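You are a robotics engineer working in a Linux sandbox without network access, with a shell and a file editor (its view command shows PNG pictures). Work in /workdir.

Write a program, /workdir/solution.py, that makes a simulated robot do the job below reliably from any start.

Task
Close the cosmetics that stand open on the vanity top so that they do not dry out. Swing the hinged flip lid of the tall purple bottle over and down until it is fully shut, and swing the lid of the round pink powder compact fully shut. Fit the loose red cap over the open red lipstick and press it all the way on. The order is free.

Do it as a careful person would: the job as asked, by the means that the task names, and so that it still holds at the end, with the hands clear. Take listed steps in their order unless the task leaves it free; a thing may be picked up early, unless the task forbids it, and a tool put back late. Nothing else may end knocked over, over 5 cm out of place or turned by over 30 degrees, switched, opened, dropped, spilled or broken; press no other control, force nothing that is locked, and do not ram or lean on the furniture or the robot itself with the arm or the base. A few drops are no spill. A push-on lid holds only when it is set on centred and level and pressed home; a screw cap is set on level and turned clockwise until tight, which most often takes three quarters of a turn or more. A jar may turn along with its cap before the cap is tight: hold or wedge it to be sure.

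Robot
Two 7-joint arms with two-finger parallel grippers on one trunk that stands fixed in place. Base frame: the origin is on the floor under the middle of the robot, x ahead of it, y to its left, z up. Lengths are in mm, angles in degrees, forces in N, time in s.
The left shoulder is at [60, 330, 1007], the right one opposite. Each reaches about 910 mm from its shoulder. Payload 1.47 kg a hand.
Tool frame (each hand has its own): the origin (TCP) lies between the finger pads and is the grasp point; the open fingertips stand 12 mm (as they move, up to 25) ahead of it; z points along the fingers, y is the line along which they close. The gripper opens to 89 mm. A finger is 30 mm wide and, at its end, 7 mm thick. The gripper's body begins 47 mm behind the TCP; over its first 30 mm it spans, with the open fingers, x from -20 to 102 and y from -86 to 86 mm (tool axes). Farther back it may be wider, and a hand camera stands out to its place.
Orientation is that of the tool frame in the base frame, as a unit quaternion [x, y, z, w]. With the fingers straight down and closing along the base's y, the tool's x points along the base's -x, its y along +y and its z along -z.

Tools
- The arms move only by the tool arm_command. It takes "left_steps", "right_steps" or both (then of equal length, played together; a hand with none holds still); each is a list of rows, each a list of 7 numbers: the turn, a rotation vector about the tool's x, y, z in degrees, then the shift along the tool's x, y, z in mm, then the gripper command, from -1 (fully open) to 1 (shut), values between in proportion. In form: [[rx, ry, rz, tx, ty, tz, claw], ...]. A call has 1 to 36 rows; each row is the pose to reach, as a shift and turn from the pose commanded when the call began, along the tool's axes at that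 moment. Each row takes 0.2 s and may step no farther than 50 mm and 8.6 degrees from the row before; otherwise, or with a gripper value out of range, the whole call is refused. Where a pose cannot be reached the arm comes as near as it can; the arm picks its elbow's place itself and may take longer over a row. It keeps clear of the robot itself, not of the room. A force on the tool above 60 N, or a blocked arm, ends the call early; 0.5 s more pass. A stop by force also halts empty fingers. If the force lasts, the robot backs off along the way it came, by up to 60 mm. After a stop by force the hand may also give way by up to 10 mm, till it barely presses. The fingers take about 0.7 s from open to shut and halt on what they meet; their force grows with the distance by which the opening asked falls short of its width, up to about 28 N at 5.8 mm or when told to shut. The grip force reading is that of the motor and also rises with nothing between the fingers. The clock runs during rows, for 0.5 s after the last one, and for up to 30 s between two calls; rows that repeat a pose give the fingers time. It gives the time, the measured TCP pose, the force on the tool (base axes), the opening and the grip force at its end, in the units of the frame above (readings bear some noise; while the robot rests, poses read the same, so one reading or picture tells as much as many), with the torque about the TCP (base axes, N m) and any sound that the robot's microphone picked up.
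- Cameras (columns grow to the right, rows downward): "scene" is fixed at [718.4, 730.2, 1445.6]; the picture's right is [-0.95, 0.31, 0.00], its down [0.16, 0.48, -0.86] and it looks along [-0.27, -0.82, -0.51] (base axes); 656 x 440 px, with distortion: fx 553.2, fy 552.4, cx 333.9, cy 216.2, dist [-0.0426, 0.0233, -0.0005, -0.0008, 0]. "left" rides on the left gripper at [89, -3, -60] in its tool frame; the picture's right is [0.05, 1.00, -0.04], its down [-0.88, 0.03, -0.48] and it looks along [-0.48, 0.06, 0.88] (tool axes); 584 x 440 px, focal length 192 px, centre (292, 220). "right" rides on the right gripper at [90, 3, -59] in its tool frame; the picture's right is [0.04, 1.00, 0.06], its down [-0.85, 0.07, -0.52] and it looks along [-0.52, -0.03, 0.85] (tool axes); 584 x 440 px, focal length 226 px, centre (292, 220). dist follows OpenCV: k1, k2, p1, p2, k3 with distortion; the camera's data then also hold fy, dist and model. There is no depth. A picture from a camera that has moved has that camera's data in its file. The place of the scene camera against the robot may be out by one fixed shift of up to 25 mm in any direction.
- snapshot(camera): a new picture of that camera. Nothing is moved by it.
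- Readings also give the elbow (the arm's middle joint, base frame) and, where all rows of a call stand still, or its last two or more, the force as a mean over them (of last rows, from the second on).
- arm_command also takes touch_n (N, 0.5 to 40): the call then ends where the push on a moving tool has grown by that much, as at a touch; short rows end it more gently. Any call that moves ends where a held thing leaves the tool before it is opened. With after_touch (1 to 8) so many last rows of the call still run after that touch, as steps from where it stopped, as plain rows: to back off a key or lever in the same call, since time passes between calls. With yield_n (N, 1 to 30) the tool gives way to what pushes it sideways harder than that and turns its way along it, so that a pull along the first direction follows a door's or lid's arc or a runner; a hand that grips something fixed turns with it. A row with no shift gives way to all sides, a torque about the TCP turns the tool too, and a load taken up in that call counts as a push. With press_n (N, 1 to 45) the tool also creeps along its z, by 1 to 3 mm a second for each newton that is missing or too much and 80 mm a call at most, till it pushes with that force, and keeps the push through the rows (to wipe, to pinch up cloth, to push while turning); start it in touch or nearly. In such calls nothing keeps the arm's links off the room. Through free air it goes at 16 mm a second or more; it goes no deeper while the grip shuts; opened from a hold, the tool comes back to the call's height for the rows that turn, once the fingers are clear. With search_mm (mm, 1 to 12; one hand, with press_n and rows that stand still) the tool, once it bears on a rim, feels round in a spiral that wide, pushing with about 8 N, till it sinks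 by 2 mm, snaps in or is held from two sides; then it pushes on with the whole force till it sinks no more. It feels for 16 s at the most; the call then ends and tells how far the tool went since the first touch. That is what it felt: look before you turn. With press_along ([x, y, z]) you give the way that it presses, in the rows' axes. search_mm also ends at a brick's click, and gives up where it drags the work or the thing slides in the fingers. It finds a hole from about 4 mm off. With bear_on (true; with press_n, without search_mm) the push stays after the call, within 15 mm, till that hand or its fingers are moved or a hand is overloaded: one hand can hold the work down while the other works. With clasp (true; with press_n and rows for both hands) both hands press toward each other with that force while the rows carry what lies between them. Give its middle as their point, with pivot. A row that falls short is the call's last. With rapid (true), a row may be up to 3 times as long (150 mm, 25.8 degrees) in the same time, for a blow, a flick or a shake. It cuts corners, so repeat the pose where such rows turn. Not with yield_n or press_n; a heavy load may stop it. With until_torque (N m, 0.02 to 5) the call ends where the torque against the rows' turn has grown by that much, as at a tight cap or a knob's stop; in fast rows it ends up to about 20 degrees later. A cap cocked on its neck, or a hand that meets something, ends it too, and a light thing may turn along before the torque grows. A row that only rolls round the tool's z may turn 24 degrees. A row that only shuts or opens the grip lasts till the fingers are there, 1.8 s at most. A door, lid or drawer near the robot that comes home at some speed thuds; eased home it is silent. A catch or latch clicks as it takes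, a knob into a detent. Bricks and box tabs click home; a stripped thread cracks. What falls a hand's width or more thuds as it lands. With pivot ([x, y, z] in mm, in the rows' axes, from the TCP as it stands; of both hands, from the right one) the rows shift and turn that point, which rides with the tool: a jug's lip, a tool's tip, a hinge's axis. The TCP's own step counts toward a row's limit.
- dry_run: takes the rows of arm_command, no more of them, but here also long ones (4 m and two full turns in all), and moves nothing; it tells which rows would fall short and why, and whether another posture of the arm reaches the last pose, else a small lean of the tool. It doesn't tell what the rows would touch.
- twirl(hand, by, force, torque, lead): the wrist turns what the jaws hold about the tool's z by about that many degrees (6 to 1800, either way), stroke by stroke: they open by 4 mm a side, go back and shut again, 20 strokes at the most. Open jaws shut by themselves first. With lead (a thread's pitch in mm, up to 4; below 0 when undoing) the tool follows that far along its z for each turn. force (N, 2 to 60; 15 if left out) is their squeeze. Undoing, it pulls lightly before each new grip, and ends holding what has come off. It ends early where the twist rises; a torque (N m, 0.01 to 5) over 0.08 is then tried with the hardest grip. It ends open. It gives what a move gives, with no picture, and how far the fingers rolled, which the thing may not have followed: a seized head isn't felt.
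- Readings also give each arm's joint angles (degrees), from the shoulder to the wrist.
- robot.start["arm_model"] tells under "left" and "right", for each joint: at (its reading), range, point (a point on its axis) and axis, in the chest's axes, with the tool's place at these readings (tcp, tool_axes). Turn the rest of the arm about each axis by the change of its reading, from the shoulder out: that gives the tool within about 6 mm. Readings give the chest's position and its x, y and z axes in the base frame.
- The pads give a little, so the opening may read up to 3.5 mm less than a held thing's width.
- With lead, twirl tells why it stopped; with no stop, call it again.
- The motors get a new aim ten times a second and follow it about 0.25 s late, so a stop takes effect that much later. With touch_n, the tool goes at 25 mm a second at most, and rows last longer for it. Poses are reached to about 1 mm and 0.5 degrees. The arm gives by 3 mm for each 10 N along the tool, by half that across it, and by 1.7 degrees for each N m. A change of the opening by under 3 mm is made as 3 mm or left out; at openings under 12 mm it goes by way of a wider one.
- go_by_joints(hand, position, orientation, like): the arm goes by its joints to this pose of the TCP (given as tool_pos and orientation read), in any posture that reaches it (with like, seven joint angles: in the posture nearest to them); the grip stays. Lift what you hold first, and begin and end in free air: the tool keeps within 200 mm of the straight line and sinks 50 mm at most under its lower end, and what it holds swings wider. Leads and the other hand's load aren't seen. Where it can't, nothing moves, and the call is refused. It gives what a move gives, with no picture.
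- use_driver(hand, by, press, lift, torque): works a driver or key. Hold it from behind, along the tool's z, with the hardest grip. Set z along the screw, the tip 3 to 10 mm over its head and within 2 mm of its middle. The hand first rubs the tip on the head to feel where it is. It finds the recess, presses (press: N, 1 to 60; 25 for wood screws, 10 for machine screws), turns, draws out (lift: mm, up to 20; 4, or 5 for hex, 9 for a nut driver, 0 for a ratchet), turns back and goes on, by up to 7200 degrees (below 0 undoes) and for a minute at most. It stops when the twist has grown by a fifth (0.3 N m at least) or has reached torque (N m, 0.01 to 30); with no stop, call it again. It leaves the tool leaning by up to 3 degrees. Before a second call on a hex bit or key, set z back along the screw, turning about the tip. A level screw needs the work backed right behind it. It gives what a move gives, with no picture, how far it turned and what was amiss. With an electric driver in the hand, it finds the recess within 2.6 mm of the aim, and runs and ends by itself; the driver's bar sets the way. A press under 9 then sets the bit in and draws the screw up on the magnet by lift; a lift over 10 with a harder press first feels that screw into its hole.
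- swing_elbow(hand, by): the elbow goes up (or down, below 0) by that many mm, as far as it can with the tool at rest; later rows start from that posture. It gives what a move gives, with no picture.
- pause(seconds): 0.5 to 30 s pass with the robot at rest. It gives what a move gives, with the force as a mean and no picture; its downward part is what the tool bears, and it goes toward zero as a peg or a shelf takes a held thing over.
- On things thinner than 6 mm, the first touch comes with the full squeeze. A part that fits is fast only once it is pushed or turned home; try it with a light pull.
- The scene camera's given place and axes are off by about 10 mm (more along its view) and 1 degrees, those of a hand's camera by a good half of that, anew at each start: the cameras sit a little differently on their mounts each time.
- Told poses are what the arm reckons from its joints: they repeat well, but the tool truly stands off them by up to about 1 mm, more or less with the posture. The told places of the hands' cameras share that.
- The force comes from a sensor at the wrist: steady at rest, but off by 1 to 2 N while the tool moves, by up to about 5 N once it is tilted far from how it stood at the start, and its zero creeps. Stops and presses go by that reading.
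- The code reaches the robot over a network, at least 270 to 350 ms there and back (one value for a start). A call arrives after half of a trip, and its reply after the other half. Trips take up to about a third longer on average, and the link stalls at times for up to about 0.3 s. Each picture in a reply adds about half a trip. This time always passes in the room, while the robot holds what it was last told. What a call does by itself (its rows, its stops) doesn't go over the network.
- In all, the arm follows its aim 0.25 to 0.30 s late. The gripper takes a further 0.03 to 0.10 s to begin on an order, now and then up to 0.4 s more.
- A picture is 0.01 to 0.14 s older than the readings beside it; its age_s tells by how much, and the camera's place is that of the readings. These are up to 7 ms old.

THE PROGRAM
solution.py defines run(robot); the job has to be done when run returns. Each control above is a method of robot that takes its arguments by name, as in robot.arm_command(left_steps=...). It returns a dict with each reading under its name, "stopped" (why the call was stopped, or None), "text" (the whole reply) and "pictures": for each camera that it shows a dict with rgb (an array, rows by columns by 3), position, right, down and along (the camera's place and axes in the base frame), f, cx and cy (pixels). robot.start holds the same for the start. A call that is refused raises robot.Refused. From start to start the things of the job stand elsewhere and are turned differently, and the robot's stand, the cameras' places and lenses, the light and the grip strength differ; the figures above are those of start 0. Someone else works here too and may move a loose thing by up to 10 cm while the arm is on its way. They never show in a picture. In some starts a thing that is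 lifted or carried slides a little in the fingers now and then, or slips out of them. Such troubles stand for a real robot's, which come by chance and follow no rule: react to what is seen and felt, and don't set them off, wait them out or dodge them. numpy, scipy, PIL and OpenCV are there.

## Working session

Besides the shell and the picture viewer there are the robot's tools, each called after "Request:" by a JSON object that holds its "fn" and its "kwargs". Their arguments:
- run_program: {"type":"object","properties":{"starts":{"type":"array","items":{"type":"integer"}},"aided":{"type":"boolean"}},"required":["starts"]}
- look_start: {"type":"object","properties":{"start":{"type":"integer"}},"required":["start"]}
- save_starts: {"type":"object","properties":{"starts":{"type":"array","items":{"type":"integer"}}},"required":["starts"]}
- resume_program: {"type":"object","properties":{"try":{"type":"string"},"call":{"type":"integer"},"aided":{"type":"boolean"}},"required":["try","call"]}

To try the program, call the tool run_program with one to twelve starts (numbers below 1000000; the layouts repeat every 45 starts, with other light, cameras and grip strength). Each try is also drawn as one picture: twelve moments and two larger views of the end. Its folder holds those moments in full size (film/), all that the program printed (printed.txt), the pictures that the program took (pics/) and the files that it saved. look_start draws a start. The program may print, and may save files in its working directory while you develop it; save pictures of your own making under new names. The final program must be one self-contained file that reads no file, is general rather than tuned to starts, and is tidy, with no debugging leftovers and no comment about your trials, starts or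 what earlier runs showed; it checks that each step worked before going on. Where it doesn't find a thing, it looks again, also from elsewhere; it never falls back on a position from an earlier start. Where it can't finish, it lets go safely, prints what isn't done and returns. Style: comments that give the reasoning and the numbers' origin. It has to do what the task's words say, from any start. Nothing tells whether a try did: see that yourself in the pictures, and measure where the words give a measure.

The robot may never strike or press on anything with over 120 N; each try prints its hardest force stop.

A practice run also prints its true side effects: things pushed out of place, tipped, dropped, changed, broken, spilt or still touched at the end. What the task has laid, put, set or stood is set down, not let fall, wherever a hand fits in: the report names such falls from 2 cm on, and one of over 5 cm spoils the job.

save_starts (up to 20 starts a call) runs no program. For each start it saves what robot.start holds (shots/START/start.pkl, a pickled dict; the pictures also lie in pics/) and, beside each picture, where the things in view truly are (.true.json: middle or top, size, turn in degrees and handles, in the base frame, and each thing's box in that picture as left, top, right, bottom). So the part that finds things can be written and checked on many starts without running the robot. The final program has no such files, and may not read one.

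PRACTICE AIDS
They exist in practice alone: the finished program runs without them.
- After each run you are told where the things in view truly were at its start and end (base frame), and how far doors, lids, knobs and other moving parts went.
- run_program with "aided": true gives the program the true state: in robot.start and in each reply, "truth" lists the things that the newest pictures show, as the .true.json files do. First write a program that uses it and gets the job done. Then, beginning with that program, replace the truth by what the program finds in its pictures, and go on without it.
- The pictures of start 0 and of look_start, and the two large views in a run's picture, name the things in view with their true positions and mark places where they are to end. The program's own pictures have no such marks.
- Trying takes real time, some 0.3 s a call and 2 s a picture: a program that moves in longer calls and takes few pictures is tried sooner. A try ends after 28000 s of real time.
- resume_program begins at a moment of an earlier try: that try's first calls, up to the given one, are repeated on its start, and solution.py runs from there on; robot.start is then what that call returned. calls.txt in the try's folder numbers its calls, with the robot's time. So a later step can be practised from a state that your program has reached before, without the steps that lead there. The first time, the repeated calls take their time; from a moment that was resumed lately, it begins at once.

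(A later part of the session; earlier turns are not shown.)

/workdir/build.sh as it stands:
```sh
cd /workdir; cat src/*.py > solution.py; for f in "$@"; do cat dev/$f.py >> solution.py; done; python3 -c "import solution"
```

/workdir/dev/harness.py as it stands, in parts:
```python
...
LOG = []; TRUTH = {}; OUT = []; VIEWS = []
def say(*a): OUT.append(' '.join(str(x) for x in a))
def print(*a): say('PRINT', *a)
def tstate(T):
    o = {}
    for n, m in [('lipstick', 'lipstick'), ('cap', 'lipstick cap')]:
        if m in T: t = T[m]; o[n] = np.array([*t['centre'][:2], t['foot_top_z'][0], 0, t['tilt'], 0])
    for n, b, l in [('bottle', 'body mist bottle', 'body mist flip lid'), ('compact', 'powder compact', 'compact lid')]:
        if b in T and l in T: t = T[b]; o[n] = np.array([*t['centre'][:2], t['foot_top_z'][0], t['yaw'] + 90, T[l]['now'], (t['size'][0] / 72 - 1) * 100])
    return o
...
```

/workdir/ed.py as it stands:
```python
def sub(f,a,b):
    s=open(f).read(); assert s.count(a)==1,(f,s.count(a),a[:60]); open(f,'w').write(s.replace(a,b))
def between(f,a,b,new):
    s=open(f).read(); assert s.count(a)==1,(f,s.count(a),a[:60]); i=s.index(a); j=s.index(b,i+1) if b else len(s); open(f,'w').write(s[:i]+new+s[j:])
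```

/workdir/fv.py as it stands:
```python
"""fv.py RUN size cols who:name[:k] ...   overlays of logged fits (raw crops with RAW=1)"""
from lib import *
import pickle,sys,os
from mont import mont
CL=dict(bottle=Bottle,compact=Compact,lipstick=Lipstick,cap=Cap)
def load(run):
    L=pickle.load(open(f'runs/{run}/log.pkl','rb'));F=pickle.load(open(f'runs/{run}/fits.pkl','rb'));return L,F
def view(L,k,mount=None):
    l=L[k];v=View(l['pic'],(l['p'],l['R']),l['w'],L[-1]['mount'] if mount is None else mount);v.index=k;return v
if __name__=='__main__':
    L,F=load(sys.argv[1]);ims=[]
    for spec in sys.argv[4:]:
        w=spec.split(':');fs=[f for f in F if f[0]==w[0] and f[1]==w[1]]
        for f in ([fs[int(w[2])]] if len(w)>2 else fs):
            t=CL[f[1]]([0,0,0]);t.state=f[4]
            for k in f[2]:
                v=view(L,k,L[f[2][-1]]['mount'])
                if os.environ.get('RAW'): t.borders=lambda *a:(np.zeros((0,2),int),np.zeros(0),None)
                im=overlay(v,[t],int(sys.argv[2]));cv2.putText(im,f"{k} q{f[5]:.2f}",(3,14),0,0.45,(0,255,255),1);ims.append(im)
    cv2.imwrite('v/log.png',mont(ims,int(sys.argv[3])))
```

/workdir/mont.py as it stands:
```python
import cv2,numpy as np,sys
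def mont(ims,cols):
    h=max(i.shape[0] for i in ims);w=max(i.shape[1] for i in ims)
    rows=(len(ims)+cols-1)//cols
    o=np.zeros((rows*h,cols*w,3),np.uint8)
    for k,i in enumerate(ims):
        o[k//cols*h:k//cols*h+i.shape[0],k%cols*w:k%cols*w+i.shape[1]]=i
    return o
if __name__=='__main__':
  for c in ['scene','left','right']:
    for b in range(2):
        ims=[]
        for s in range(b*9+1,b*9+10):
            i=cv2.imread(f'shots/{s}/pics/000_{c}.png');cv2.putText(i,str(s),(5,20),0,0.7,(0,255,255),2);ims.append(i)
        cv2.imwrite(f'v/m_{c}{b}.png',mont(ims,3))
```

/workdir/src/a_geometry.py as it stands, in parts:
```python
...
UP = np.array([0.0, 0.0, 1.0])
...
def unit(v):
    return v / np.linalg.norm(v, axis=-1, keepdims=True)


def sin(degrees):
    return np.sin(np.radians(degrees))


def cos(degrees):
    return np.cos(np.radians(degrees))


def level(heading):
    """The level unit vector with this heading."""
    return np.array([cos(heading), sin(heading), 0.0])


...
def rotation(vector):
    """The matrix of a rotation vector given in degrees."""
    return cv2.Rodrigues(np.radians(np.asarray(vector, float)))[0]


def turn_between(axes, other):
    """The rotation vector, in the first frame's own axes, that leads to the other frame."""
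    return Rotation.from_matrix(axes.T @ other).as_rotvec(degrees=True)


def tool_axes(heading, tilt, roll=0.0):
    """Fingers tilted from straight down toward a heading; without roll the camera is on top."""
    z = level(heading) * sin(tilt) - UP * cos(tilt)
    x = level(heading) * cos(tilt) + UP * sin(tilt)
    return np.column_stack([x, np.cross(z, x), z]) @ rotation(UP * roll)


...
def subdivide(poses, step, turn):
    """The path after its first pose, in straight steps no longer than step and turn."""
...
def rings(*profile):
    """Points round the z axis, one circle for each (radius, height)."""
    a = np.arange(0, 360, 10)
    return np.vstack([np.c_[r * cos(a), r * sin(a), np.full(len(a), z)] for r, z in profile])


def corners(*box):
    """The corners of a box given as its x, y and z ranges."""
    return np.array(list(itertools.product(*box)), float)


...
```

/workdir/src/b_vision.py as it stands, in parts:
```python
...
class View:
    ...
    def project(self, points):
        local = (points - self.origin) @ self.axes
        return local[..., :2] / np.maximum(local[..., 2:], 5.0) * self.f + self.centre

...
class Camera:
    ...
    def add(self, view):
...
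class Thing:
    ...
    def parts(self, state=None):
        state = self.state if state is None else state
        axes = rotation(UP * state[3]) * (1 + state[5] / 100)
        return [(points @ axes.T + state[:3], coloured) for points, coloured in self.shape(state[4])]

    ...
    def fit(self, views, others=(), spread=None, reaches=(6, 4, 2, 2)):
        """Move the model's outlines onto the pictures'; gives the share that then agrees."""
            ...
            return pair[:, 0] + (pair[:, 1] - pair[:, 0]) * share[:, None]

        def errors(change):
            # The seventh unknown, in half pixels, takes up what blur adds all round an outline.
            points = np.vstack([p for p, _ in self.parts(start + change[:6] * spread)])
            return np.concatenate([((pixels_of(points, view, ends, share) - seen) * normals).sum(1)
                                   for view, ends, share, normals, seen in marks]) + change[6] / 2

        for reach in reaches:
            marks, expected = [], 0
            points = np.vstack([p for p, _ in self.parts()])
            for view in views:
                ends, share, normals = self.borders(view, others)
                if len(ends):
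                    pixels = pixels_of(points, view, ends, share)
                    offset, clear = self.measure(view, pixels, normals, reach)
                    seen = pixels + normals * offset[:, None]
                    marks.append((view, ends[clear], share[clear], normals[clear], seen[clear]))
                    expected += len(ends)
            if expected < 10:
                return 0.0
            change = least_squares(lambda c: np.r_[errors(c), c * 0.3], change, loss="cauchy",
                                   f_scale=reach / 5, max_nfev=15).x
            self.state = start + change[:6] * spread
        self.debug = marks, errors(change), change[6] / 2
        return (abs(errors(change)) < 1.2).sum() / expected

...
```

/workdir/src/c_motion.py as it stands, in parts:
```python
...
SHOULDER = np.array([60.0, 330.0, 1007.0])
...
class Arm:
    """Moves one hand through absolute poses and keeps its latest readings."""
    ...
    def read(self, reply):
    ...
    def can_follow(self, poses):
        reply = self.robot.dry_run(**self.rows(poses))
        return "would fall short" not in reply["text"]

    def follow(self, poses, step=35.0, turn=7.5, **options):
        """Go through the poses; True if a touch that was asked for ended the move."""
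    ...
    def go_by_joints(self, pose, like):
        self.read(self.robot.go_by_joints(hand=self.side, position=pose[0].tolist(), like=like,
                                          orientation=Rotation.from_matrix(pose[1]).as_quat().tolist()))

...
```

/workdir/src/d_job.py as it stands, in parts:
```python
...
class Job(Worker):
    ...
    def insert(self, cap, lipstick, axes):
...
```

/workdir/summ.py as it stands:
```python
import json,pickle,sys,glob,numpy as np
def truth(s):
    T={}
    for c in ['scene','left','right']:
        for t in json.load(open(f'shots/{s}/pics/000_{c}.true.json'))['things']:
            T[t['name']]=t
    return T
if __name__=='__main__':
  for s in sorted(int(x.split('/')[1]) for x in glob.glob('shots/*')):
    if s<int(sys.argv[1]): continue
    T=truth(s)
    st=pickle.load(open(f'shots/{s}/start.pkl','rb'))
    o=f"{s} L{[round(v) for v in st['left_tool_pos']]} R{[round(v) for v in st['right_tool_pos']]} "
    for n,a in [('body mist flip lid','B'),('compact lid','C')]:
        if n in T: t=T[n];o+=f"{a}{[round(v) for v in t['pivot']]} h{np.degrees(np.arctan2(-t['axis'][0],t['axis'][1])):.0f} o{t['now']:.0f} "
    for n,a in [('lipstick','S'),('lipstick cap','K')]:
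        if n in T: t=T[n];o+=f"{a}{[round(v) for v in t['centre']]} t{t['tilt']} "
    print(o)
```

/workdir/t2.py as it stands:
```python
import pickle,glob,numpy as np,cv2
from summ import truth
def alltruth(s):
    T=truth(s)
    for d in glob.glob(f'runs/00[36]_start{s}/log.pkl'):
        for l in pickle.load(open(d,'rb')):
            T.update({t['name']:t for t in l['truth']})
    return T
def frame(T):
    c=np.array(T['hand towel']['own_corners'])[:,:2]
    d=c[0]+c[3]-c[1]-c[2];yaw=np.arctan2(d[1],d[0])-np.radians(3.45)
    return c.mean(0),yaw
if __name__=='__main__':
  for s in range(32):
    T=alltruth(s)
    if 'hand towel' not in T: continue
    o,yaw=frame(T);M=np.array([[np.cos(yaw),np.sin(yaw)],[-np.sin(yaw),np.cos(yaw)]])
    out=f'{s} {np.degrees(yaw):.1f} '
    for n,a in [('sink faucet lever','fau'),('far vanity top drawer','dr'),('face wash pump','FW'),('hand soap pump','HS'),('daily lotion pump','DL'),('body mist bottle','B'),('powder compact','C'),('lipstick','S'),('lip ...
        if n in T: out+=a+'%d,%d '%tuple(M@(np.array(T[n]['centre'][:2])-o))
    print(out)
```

```bash
cd /workdir
cat > dev/x.py <<'E'
def _run(robot):
    idle = Arm(robot, "right")
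    idle.follow([(np.array([330.0, -470.0, 1290.0]), rotation(UP * -60) @ idle.pose[1])], step=45)
    a=Arm(robot,'left'); ahead=-10
    a.follow([(np.r_[a.pose[0][:2], 1280], a.pose[1])])
    def lk(radius, swing, turn, tilt,z=1250): return SHOULDER + level(ahead + swing) * radius + UP * (z-1007), tool_axes(ahead +swing+ turn, tilt)
    a.go_by_joints(lk(470,0,0,40),[-ahead,-30,0,110,0,50,0])
    rng=np.random.default_rng(0);D=[]
    for k in range(60):
        g=lk(rng.uniform(420,700),rng.uniform(-20,10),rng.uniform(-60,60),rng.uniform(15,65),rng.uniform(1230,1300))
        if not a.can_follow([g]): continue
        q0=a.joints;p0=a.pose;a.follow([g]);D.append(('mv',q0,p0,g,a.joints,a.pose,LOG[-1][2]['left_elbow']))
        if k%5==4:
            q0=a.joints;p0=a.pose;t=LOG[-1][2]['t']
            try:
                r=a.read(robot.swing_elbow(hand='left',by=150));D.append(('sw',q0,p0,g,a.joints,a.pose,r['left_elbow']));say('swing',r['t']-t)
            except robot.Refused as e: say('swing ref',e)
    pickle.dump((robot.start['arm_model'],robot.start['chest position'],robot.start['chest axes'],D),open('ik.pkl','wb'))
E
sh build.sh harness x
```

```text
(no output)
```

Request:
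{"fn": "run_program", "kwargs": {"starts": [26], "aided": true}}

```text
start 26: the program ran to its end; ended at 174 s after 119 calls; force stops 0; side effects: none; picture: runs/010_start26/film.png
truly, at the start (base frame, mm): body mist flip lid middle [767.0, 21.0, 1014.0], turned to 130.0 degrees (shut 0.0, open 150.0); compact lid middle [672.0, 45.0, 870.0], turned to 104.8 degrees (shut 0.0, open 120.0); lipstick middle [740.0, -169.0, 859.0], turned 67.0 degrees; lipstick cap middle [582.0, -56.0, 848.0], turned -179.0 degrees
truly, at the end (base frame, mm): body mist flip lid middle [767.0, 21.0, 1014.0], turned to 130.0 degrees (shut 0.0, open 150.0); compact lid middle [672.0, 45.0, 870.0], turned to 104.8 degrees (shut 0.0, open 120.0); lipstick middle [740.0, -169.0, 859.0], turned 67.0 degrees; face wash pump middle [846.0, -45.0, 984.0], slid to -0.0 (shut 0.0, open 14.0); body mist bottle middle [774.0, -9.0, 915.0], turned 14.0 degrees; hand soap pump middle [949.0, 40.0, 1041.0], slid to -0.0 (shut 0.0, open 14.0)
truly, parts that move: body mist flip lid turns from 0 (shut) to 150 (open) degrees: 130 at the start, 130 to 130 on the way, 130 at the end; compact lid turns from 0 (shut) to 120 (open) degrees: 104.8 at the start, 104.8 to 104.8 on the way, 104.8 at the end; hand soap pump slides from 0 (shut) to 14 (open) mm: -0 at the start, -0 to -0 on the way, -0 at the end; sink faucet lever turns from 0 (shut) to 30 (open) degrees: -0 at the start, -0 to -0 on the way, -0 at the end; face wash pump slides from 0 (shut) to 14 (open) mm: -0 at the start, -0 to -0 on the way, -0 at the end; daily lotion pump slides from 0 (shut) to 14 (open) mm: -0 at the start, -0 to -0 on the way, -0 at the end
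```

```bash
cd /workdir && cat > t9.py <<'E'
from lib import *
import pickle,time
M,cp,ca,D=pickle.load(open('runs/010_start26/ik.pkl','rb'));m=M['left']
ca=np.array(ca);P=np.array(m['point'])@ca+cp;A=unit(np.array(m['axis'])@ca);T=np.array(m['tcp'])@ca+cp;TA=(np.array(m['tool_axes'])@ca).T;at=np.array(m['at'])
def fk(q):
    R=np.eye(3);t=np.zeros(3);ps=[];ax=[]
    for p,a,d in zip(P,A,q-at):
        ps.append(R@p+t);ax.append(R@a);R=R@rotation(a*d);t=ps[-1]-R@p
    return np.array(ps),np.array(ax),R@T+t,R@TA
def track(q,path,W=np.ones(7),pull=0):
    q=q.copy()
    for p,r in path:
        for _ in range(2):
            ps,ax,t,R=fk(q);J=np.vstack([np.cross(ax,t-ps).T/300,ax.T])*W
            e=np.r_[(p-t)/300,cv2.Rodrigues(r@R.T)[0][:,0]]
            q+=np.degrees(W*(J.T@np.linalg.solve(J@J.T+1e-4*np.eye(6),e)))
    return q
if __name__=='__main__':
  for kind,q0,p0,g,q1,p1,el in D:
    ps,ax,t,R=fk(q1)
    q=track(q0,subdivide([p0,g],15,5)) if kind=='mv' else q0
    print(kind,q1.round().astype(int),(q-q1).round().astype(int),'fkerr %.1f'%np.linalg.norm(t-p1[0]),'%.1f'%np.linalg.norm(turn_between(R,p1[1])),'elbow err %.0f'%np.linalg.norm(fk(q)[0][3]-el))
E
python3 t9.py | head -48; grep -A1 swing runs/010_start26/trace.txt | head -3 | cut -c1-200;  grep -B1 swing runs/010_start26/trace.txt | head -4 | cut -c1-300
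```

```text
mv [ 13  26  11  44 -29  75  36] [ 0  0  0  0 -1  0  0] fkerr 0.9 0.1 elbow err 1
mv [  1 -19   4  99  -2  70   6] [-1  0  0  0  0  0 -1] fkerr 1.3 0.2 elbow err 1
mv [  6 -38  18 119  -4  52  20] [0 0 0 0 0 0 0] fkerr 0.4 0.0 elbow err 1
sw [ 16 -36  12 119 -12  53  26] [-10  -2   6   0   8  -1  -6] fkerr 0.4 0.1 elbow err 30
mv [-15   0  34  82 -47  86  76] [0 0 0 0 0 0 0] fkerr 1.0 0.1 elbow err 1
mv [  9   7  -4  79  45  68 -65] [0 0 0 0 0 1 0] fkerr 1.2 0.1 elbow err 1
mv [-38 -34  52 112 -24  48  60] [ 0  0  0  0 -1  0  0] fkerr 0.7 0.1 elbow err 2
mv [-22   3  47  79 -11  68  17] [0 0 0 0 0 0 0] fkerr 0.5 0.1 elbow err 1
mv [-26 -20  38  96  -2  77  33] [-1  0  1  0  1  0  0] fkerr 0.5 0.1 elbow err 2
mv [  0  -4   8  88  41  77 -68] [-1  0  1  0  0  0  0] fkerr 0.7 0.1 elbow err 2
mv [ 16  23  31  54 -44  93  66] [-1  1  1  0 -1  0  0] fkerr 0.5 0.1 elbow err 3
mv [  2 -12   0 113  22  18 -24] [ 3  0 -3  0 -1  0  1] fkerr 0.8 0.1 elbow err 3
sw [  2 -12   0 113  22  18 -24] [0 0 0 0 0 0 0] fkerr 0.8 0.1 elbow err 1
mv [-62 -22  78  94 -38  67  76] [ 2  3  1  0 -4  2  2] fkerr 0.3 0.1 elbow err 15
mv [-24  -4  39  99  -2  29   5] [0 0 0 0 0 1 0] fkerr 1.0 0.1 elbow err 1
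mv [ 33  44  36  27 -85  95  66] [-1  0  3  1 -2  0  1] fkerr 0.7 0.1 elbow err 2
sw [ 33  44  36  28 -85  95  66] [0 0 0 0 0 0 0] fkerr 0.4 0.1 elbow err 1
mv [ -7 -16  35 109 -44  44  66] [-5 -1  4  1  2 -2 -1] fkerr 0.8 0.1 elbow err 10
mv [ 73 -15 -77  96  39  61 -73] [ 2  0 -1  0 -1  0  0] fkerr 0.6 0.1 elbow err 3
mv [  9  -4  24  88 -40  82  73] [0 0 0 0 0 0 0] fkerr 0.8 0.1 elbow err 1
sw [  9  -4  24  88 -40  82  73] [0 0 0 0 0 0 0] fkerr 0.8 0.1 elbow err 1
mv [ 10  -5 -12  82  12  86 -38] [0 0 0 0 0 0 0] fkerr 1.0 0.0 elbow err 3
mv [ 14   1  10  85 -34  66  54] [0 0 0 0 0 0 0] fkerr 0.3 0.1 elbow err 1
mv [  8 -23   0 121 -41  25  46] [ 0  0  0  0  0 -1  0] fkerr 0.4 0.1 elbow err 1
mv [ 16  20   6  48 -19  97  46] [0 0 0 1 0 0 0] fkerr 0.6 0.1 elbow err 1
mv [ 29 -27 -23 111  33  73 -67] [-2  0  1  0  1  0  0] fkerr 0.6 0.2 elbow err 4
mv [ 24   5 -39  89  59  64 -77] [ 1  1 -1  0  1  0 -1] fkerr 1.3 0.1 elbow err 2
mv [ 10 -26   6 123  12  18 -10] [ 0  0  0  0 -1  1  0] fkerr 0.3 0.1 elbow err 1
mv [-36 -36  52 110 -12  47  48] [-1 -1  0  0  1  0  0] fkerr 1.1 0.1 elbow err 3
mv [-17   1  12  69  10  88 -25] [0 0 0 0 0 0 0] fkerr 0.5 0.0 elbow err 1
sw [-17   1  12  69  10  88 -25] [0 0 0 0 0 0 0] fkerr 0.4 0.1 elbow err 1
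mv [  9  22  27  62 -70  84  77] [-1  0  2  0 -1  1  0] fkerr 0.4 0.1 elbow err 2
mv [-15  25  42  58  18  68 -48] [ 1  0 -2 -1  1  1  0] fkerr 0.8 0.1 elbow err 2
mv [-46 -36  52  98   2  70  40] [-1 -1  0  0  0  0  0] fkerr 0.4 0.1 elbow err 3
mv [-35  -5  45  71   4  93   0] [-1  0  1  0  0  0  0] fkerr 0.7 0.0 elbow err 1
mv [-48 -38  64 108   7  31  30] [ 1  1  0  0 -2 -1  1] fkerr 0.4 0.1 elbow err 5
sw [-21 -17  51 106 -37  36  59] [-27 -21  14   2  44  -6 -29] fkerr 0.5 0.1 elbow err 110
mv [-10  -5  36  79  -7  82  22] [0 0 0 0 0 0 0] fkerr 0.5 0.1 elbow err 1
mv [-22  15  12  60  32  86 -59] [-1  0  1  0  0  0  0] fkerr 0.7 0.1 elbow err 1
mv [-20 -17  13 106  55  81 -82] [-1  0  1  0  0  0  0] fkerr 0.7 0.1 elbow err 1
mv [-42 -30  34 116  47  34 -36] [ 2  0 -1  0 -2 -1  1] fkerr 0.2 0.1 elbow err 4
mv [-29   3  33  86  39  63 -60] [-2  0  2  0  0  0  0] fkerr 1.2 0.1 elbow err 1
mv [-32  -8  45 106  13  26  -8] [-1  0  1  0 -1  0  1] fkerr 1.0 0.1 elbow err 1
mv [-19  16  71  66 -49  86  55] [ 0  1  1 -1 -1  1  0] fkerr 0.5 0.0 elbow err 2
mv [-40 -24  38  96  -7  70  35] [-4 -1  2  0  2  0 -1] fkerr 0.8 0.1 elbow err 8
mv [-58 -28  74  91 -20  68  63] [ 1  1  0  0 -1  0  1] fkerr 0.5 0.1 elbow err 5
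mv [  6  -3 -19  86  46  77 -69] [ 1  0  0  0 -1  0  0] fkerr 0.9 0.1 elbow err 2
mv [ 12  -2 -10  86  30  77 -60] [0 0 0 0 0 0 0] fkerr 0.5 0.1 elbow err 1
swing 1.4000000000000021
14 mv 23.1 [586.4, 328.9, 1275.9] h57 t48 F [-2.1, 0.7, 1.8] w 88.8 q [-14, 0, 34, 82, -47, 85, 75]    
--
12 mv 19.3 [444.4, 140.7, 1272.2] h-5 t47 F [-0.9, 0.2, 2.3] w 88.8 q [15, -36, 12, 119, -11, 52, 26]   ['left hand out of reach, approached as far as the arm can: row 1'] 
swing 1.4000000000000021
--
31 mv 50.0 [655.7, 305.9, 1263.5] h-9 t62 F [-0.4, 0.2, 3.5] w 88.8 q [2, -11, 0, 112, 21, 17, -23]   ['left hand out of reach, approached as far as the arm can: row 1'] 
```

```bash
cd /workdir
cat > dev/x.py <<'E'
def _run(robot):
    a=Arm(robot,'left'); a.asked_opening=0
    R=a.pose[1]; c=np.array([465.9,476.6,0])
    for dx,dy in [(0,0),(0.6,0),(0,0.6),(-0.6,0),(0,-0.6),(0,0),(1.2,0),(0,1.2),(-1.2,0),(0,-1.2),(0,0)]:
        g=c+[dx,dy,0]
        for z in (918,915,912): a.follow([(g+UP*z,R)])
        p=a.pose[0]-c;F0,T0=a.force,a.torque
        t=a.follow([(g+UP*902,R)],step=1,touch_n=2)
        print((dx,dy),p,a.pose[0]-c,t,a.force-F0,(a.torque-T0)*1000,a.clicked)
        if a.clicked: break
E
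sh build.sh harness x
```

```text
(no output)
```

Request:
{"fn": "resume_program", "kwargs": {"try": "008_start8", "call": 368, "aided": true}}

```text
start 8: the program ran to its end; ended at 493 s after 44 calls; force stops 0; side effects: lipstick/cap is still touched; picture: runs/011_start8/film.png
truly, at the start (base frame, mm): body mist flip lid middle [487.0, 657.0, 1013.0], turned to 119.2 degrees (shut 0.0, open 150.0); compact lid middle [321.0, 538.0, 870.0], turned to 94.2 degrees (shut 0.0, open 120.0); lipstick middle [468.0, 478.0, 855.0], turned 86.0 degrees; sink faucet lever middle [307.0, 920.0, 943.0], turned to -0.0 degrees (shut 0.0, open 30.0); face wash pump middle [508.0, 740.0, 980.0], slid to -0.0 (shut 0.0, open 14.0); hand soap pump middle [537.0, 867.0, 1037.0], slid to -0.0 (shut 0.0, open 14.0); sink drain rod middle [359.0, 978.0, 894.0], slid to -0.0 (shut 0.0, open 16.0); mouth rinse cap middle [265.0, 1109.0, 1033.0], turned -106.0 degrees; body mist bottle middle [509.0, 640.0, 911.0], turned 53.0 degrees; powder compact middle [325.0, 494.0, 827.0], turned 5.0 degrees
truly, at the end (base frame, mm): body mist flip lid middle [511.0, 640.0, 1004.0], turned to -0.0 degrees (shut 0.0, open 150.0); compact lid middle [325.0, 494.0, 837.0], turned to -0.0 degrees (shut 0.0, open 120.0); lipstick middle [468.0, 478.0, 855.0], turned 86.0 degrees; lipstick cap middle [468.0, 477.0, 889.0], turned 157.0 degrees; powder compact middle [325.0, 494.0, 827.0], turned 6.0 degrees; body mist bottle middle [510.0, 641.0, 911.0], turned 52.0 degrees; hand towel middle [651.0, 504.0, 965.0], its own corners [[709.0, 607.0, 809.0], [559.0, 412.0, 833.0], [597.0, 409.0, 812.0], [747.0, 601.0, 845.0]], 11% lying open; far vanity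 top drawer middle [486.0, 563.0, 690.0], slid to 0.0 (shut 0.0, open 379.0); face wash pump bottle middle [516.0, 741.0, 886.0], turned -82.0 degrees; face wash pump middle [508.0, 740.0, 980.0], slid to -0.0 (shut 0.0, open 14.0); daily lotion pump bottle middle [671.0, 764.0, 908.0], turned -45.0 degrees; daily lotion pump middle [665.0, 758.0, 1024.0], slid to -0.0 (shut 0.0, open 14.0); hand soap pump bottle middle [542.0, 873.0, 914.0], turned -45.0 degrees; hand soap pump middle [537.0, 867.0, 1037.0], slid to -0.0 (shut 0.0, open 14.0)
truly, parts that move: body mist flip lid turns from 0 (shut) to 150 (open) degrees: 119.2 at the start, -0 to 119.2 on the way, -0 at the end; compact lid turns from 0 (shut) to 120 (open) degrees: 94.2 at the start, -0 to 95.3 on the way, -0 at the end; sink faucet lever turns from 0 (shut) to 30 (open) degrees: -0 at the start, -0 to -0 on the way, -0 at the end; face wash pump slides from 0 (shut) to 14 (open) mm: -0 at the start, -0 to -0 on the way, -0 at the end; hand soap pump slides from 0 (shut) to 14 (open) mm: -0 at the start, -0 to -0 on the way, -0 at the end; sink drain rod slides from 0 (shut) to 16 (open) mm: -0 at the start, -0 to -0 on the way, -0 at the end; daily lotion pump slides from 0 (shut) to 14 (open) mm: -0 at the start, -0 to -0 on the way, -0 at the end; far vanity top drawer slides from 0 (shut) to 379 (open) mm: 0 at the start, 0 to 0 on the way, 0 at the end
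(0, 0) [  0.5  -0.2 912.5] [  0.1  -0.1 908.3] True [-0.2  0.1  0.1] [-20. -40. -10.] False
(0.6, 0) [  0.7   0.6 911.9] [  0.5   0.2 908.4] True [-0.2 -0.3  0.3] [ 30. -20.  10.] False
(0, 0.6) [  0.   -0.1 912.5] [ -0.3   0.9 908.9] True [0.  0.4 0. ] [-50.   0.   0.] False
(-0.6, 0) [ -0.6  -0.2 911.9] [ -0.8  -0.2 908.5] True [-0.2 -0.1  0.4] [  0. -10.   0.] False
(0, -0.6) [  0.4  -0.9 912.6] [ -0.3  -0.1 901.5] False [ 0.1  0.2 -0.3] [-60.  10. -10.] False
(0, 0) [ -0.4  -0.2 911.6] [ -0.3  -0.1 901.5] False [0.  0.3 0.1] [-40.  20. -10.] False
(1.2, 0) [  1.5  -0.3 912.3] [  1.6   0.  908.8] True [-0.4 -0.2  0.5] [ 30. -40.  10.] False
(0, 1.2) [ -0.4   0.9 912. ] [  0.2   0.5 908.4] True [0.  0.1 0.4] [-20. -30.   0.] False
(-1.2, 0) [ -1.4  -0.1 912.1] [ -1.3  -0.2 908.9] True [-0.4 -0.1  0. ] [ 10. -70.   0.] False
(0, -1.2) [  0.6  -1.2 912.5] [  0.   -1.4 908.8] True [ 0.5 -0.3  0.9] [20. 80. 20.] False
(0, 0) [  0.1  -0.7 911.9] [ -0.1  -0.3 908.1] True [ 0.2 -0.2  0. ] [50. 20. 10.] False
```

```bash
cd /workdir
python3 fv.py 008_start26 280 4 inspect:compact confirm:compact:1 confirm:compact:2 confirm:compact:0; python3 - <<'E'
import sys;sys.path.insert(0,'/workdir')
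from t2 import alltruth
import numpy as np
for s in range(0,32,2):
    T=alltruth(s);o=[]
    for n in ['body mist bottle','powder compact','lipstick','lipstick cap']: o.append([int(x) for x in T[n]['size']] if n in T else None)
    for b,l in [('body mist bottle','body mist flip lid'),('powder compact','compact lid')]:
        if b in T and l in T:
            p=np.array(T[l]['pivot']);c=np.array(T[b]['centre']);a=np.radians(T[l]['now']);h=np.radians(T[b]['yaw']+90);back=np.array([np.cos(h),np.sin(h),0]);U=np.array([0,0,1])
            al=U*np.sin(a)-back*np.cos(a);n=back*np.sin(a)+U*np.cos(a);H=np.array(T[l]['handles'][0])-p;C=np.array(T[l]['centre'])-p
            o.append(np.round([(p-c)@back,p[2]-T[b]['foot_top_z'][0],H@al,H@n,C@al,C@n],1).tolist())
    print(s,*o)
E
```

```text
0 [72, 45, 178] [72, 72, 10] [21, 21, 66] [21, 20, 44] [16.3, 178.0, 35.5, 5.1, 17.6, 3.7] [36.5, 10.0, 70.6, 3.1, 36.2, 4.0]
2 [72, 45, 178] [70, 70, 10] [21, 21, 66] [21, 20, 44] [17.2, 178.0, 35.4, 4.8, 17.2, 3.3] [35.2, 10.0, 69.2, 3.9, 35.2, 3.7]
4 [72, 45, 178] [68, 68, 9] [21, 21, 66] [21, 20, 44] [16.8, 178.0, 35.3, 4.9, 17.1, 3.4] [34.4, 10.0, 67.5, 2.9, 34.8, 3.8]
6 [72, 45, 178] [72, 72, 10] [21, 21, 66] [21, 20, 44] [15.8, 178.0, 35.9, 4.9, 18.2, 3.9] [36.0, 11.0, 70.8, 3.3, 36.1, 4.6]
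8 [72, 45, 178] [75, 75, 10] [21, 21, 66] None [16.4, 178.0, 35.8, 4.5, 16.9, 3.6] [37.1, 11.0, 73.5, 3.7, 37.4, 4.3]
10 None None [21, 21, 66] [21, 20, 44]
12 [72, 45, 178] [70, 70, 10] [21, 21, 66] [21, 20, 44] [16.3, 178.0, 35.5, 5.3, 17.1, 3.5] [35.1, 10.0, 69.2, 3.1, 35.2, 3.5]
14 None None [21, 21, 66] None
16 None [73, 73, 10] [21, 21, 66] None [36.6, 11.0, 71.6, 3.5, 35.4, 4.2]
18 None None [21, 21, 66] None
20 [72, 45, 178] [78, 78, 11] [21, 21, 66] [21, 20, 44] [17.0, 178.0, 35.4, 4.8, 17.4, 3.6] [38.5, 11.0, 77.3, 3.9, 39.3, 5.1]
22 None None [21, 21, 66] [21, 20, 44]
24 None None [21, 21, 66] [21, 20, 44]
26 [72, 45, 178] [72, 72, 10] [21, 21, 66] [21, 20, 44] [16.5, 178.0, 35.7, 5.2, 16.9, 4.5] [35.8, 10.0, 70.3, 3.8, 36.3, 4.5]
28 None None [21, 21, 66] [21, 20, 44]
30 None None [21, 21, 66] None
```

View /workdir/v/log.png

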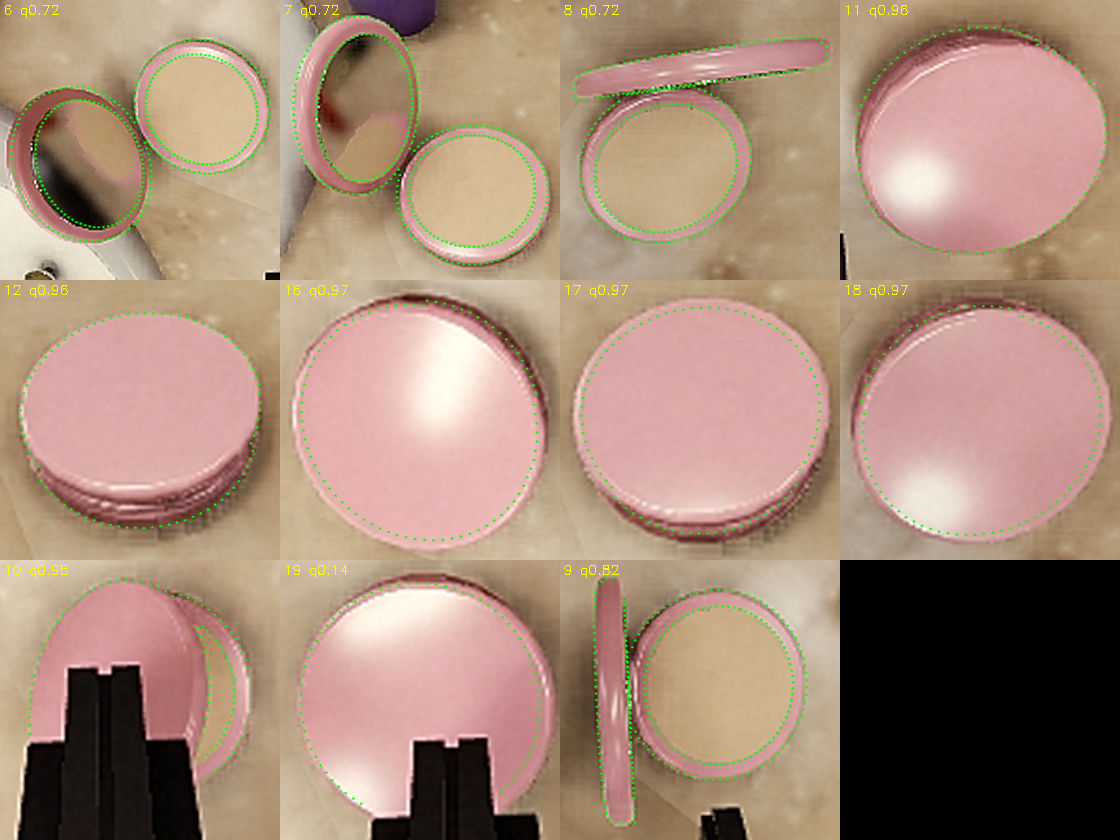

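```bash
cd /workdir && python3 - <<'E'
from ed import *
f='src/b_vision.py'
sub(f,'''        for reach in reaches:
            marks, expected''','''        def misfit(change):
            # Far misses are damped. Neighbouring spots err alike, so ten count as one.
            slack = reach / 5
            return np.r_[np.arctan(errors(change) / slack / 2) * 2 / np.sqrt(10), change]

        for reach in reaches:
            marks, expected''')
sub(f,'''            change = least_squares(lambda c: np.r_[errors(c), c * 0.3], change, loss="cauchy",
                                   f_scale=reach / 5, max_nfev=15).x
''','''            change = least_squares(misfit, change, max_nfev=15).x
''')
E
cat > t10.py <<'E'
from fv import *
import time
sets=[]
for run in sys.argv[1:]:
    L,F=load(run);seen=set()
    for f in F:
        if f[0]=='inspect' and (f[1],f[4][4]>50) not in seen:
            seen.add((f[1],f[4][4]>50));ts=tstate(L[f[2][-1]]['truth'])[f[1]]
            V=[view(L,k) for k in ([3,4,5] if f[4][4]>50 or f[1] in('cap','lipstick') else [])+f[2]]
            sets.append((run,f[1],ts,V))
def mk(name,p):
    c=CL[name]
    if name=='compact':
        c.HINGE=np.array([36.2,0,10.3]);c.BODY=[(rings((p[0],0),(36,3),(36,8.5),(p[1],10)),True),(rings((p[2],10.2)),False)];c.LID=[(rings((p[1],10.4),(36,12),(36,p[5]-3),(p[4],p[5])),True),(rings((p[3],10.2)),False)]
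    if name=='bottle':
        c.HINGE=np.array([16.5,0,178]);c.BODY=[(np.vstack([rings((p[0],2),(p[0],p[1]),(p[6],p[7]))*[0.625,1,1],rings((13,160))]),True),(rings((p[2],161),(p[2],178)),True)];c.LID=[(rings((p[3],p[4]),(p[3],p[5])),True),(corners((-21,-14),(-5,5),(181,p[5])),True)]
    if name=='cap': c.TUBE=rings((p[0],0),(p[0],42),(p[1],p[2]))
    if name=='lipstick': c.PARTS=[(rings((p[0],0),(p[0],p[1])),True),(rings((p[2],p[1]),(p[2],p[3])),False),(rings((p[4],p[3]),(p[5],58),(p[6],63),(1,66)),True)]
P0=dict(compact=[34,35,31,31,34,18.3],bottle=[36,135,15.5,15.5,178.5,185,27,150],cap=[10.3,9.5,44],lipstick=[10.5,29,6.5,46,5,4.5,3])
for name,p in P0.items():
    p=np.array(p,float);p0=p.copy()
    for it in range(3):
        mk(name,p);TT=[]
        for run,n,ts,V in sets:
            if n==name:
                t=CL[n]([0,0,0]);t.state=ts.copy();q=t.fit(V,(),[5,5,0.5,2,0.5,0.3]);TT.append(t)
                if it!=1: print(' ',run,n,t.state-ts,round(q,2),round(t.debug[2],2))
        def res(p):
            mk(name,p);o=[]
            for t in TT:
                pts=np.vstack([x for x,_ in t.parts()])
                for v,e,s,nn,seen in t.debug[0]:
                    pr=v.project(pts[e]);o.append(((pr[:,0]+(pr[:,1]-pr[:,0])*s[:,None]-seen)*nn).sum(1))
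            return np.r_[np.arctan(np.concatenate(o)/0.8),(p-p0)*0.3]
        p=least_squares(res,p).x
    print(name,p.round(1))
E
python3 t10.py 008_start8 008_start26
```

```text
  008_start8 compact [ 0.8  0.1 -0.5 -0.1  0.2 -1.7] 0.63 -0.03
  008_start8 compact [ 0.7  0.2  0.2  0.4  0.  -0.1] 0.92 -0.35
  008_start26 compact [ 0.6  1.8 -1.8 -0.1 -0.8 -1.7] 0.72 0.0
  008_start26 compact [-0.1  1.7 -0.9  0.5 -0.3 -0.1] 0.95 -0.45
  008_start8 compact [ 0.7  0.1 -0.2 -0.   0.1 -1.3] 0.86 -0.12
  008_start8 compact [ 0.7  0.2  0.4  0.3  0.1 -0.1] 0.93 -0.26
  008_start26 compact [-0.1  1.6 -1.4 -0.3  0.3 -1.3] 0.81 -0.23
  008_start26 compact [-0.1  1.7 -0.8  0.1 -0.2 -0.1] 0.96 -0.37
compact [34.  33.9 29.1 30.1 34.4 17.4]
  008_start8 bottle [ 1.2 -0.4  0.1  0.4  0.1  0. ] 0.74 0.39
  008_start8 bottle [ 1.2 -0.2  0.   0.8 -0.1 -0.1] 0.77 0.17
  008_start26 bottle [-0.   0.8 -0.4  0.  -0.4 -0.4] 0.77 0.35
  008_start26 bottle [ 0.1  0.2 -0.6  1.3 -0.4 -0.4] 0.81 0.51
  008_start8 bottle [ 1.1 -0.4  0.1 -0.   0.3 -0.1] 0.83 0.01
  008_start8 bottle [ 1.  -0.5  0.1  2.2  0.1 -0. ] 0.9 -0.16
  008_start26 bottle [-0.1  0.8 -0.5 -0.1 -0.2 -0.4] 0.79 0.04
  008_start26 bottle [ 0.2  0.3 -0.6  1.8 -0.3 -0.5] 0.89 0.08
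bottle [ 36.2 136.7  16.2  16.1 178.6 184.8  26.4 155.6]
  008_start8 cap [ 0.8 -0.   0.5  0.   0.   0.1] 1.0 -0.02
  008_start26 cap [ 0.   0.7 -1.4  0.1  0.  -0.1] 1.0 0.03
  008_start8 cap [ 0.8 -0.   0.6 -0.1  0.   0.1] 1.0 -0.04
  008_start26 cap [-0.   0.7 -1.4  0.1  0.1 -0.1] 1.0 -0.0
cap [10.3 10.4 42.4]
  008_start8 lipstick [ 0.6 -0.4  0.5 -0.2 -0.  -0.1] 0.75 -0.24
  008_start26 lipstick [-0.2  1.1 -1.  -0.   0.  -0.2] 0.79 -0.03
  008_start8 lipstick [ 0.6 -0.3  0.5 -0.1 -0.   0.1] 0.84 -0.06
  008_start26 lipstick [-0.2  1.  -1.2 -0.1 -0.  -0.1] 0.84 0.11
lipstick [ 9.9 28.7  5.6 45.2  5.5  4.5  2.8]
```

```bash
cd /workdir && grep -n "misfit" src/b_vision.py && python3 fv.py 008_start8 280 4 inspect:compact:0 inspect:bottle:0 inspect:lipstick:0 fit_cap:lipstick fit_cap:cap
```

```text
353:        def misfit(change):
371:            change = least_squares(misfit, change, max_nfev=15).x
```

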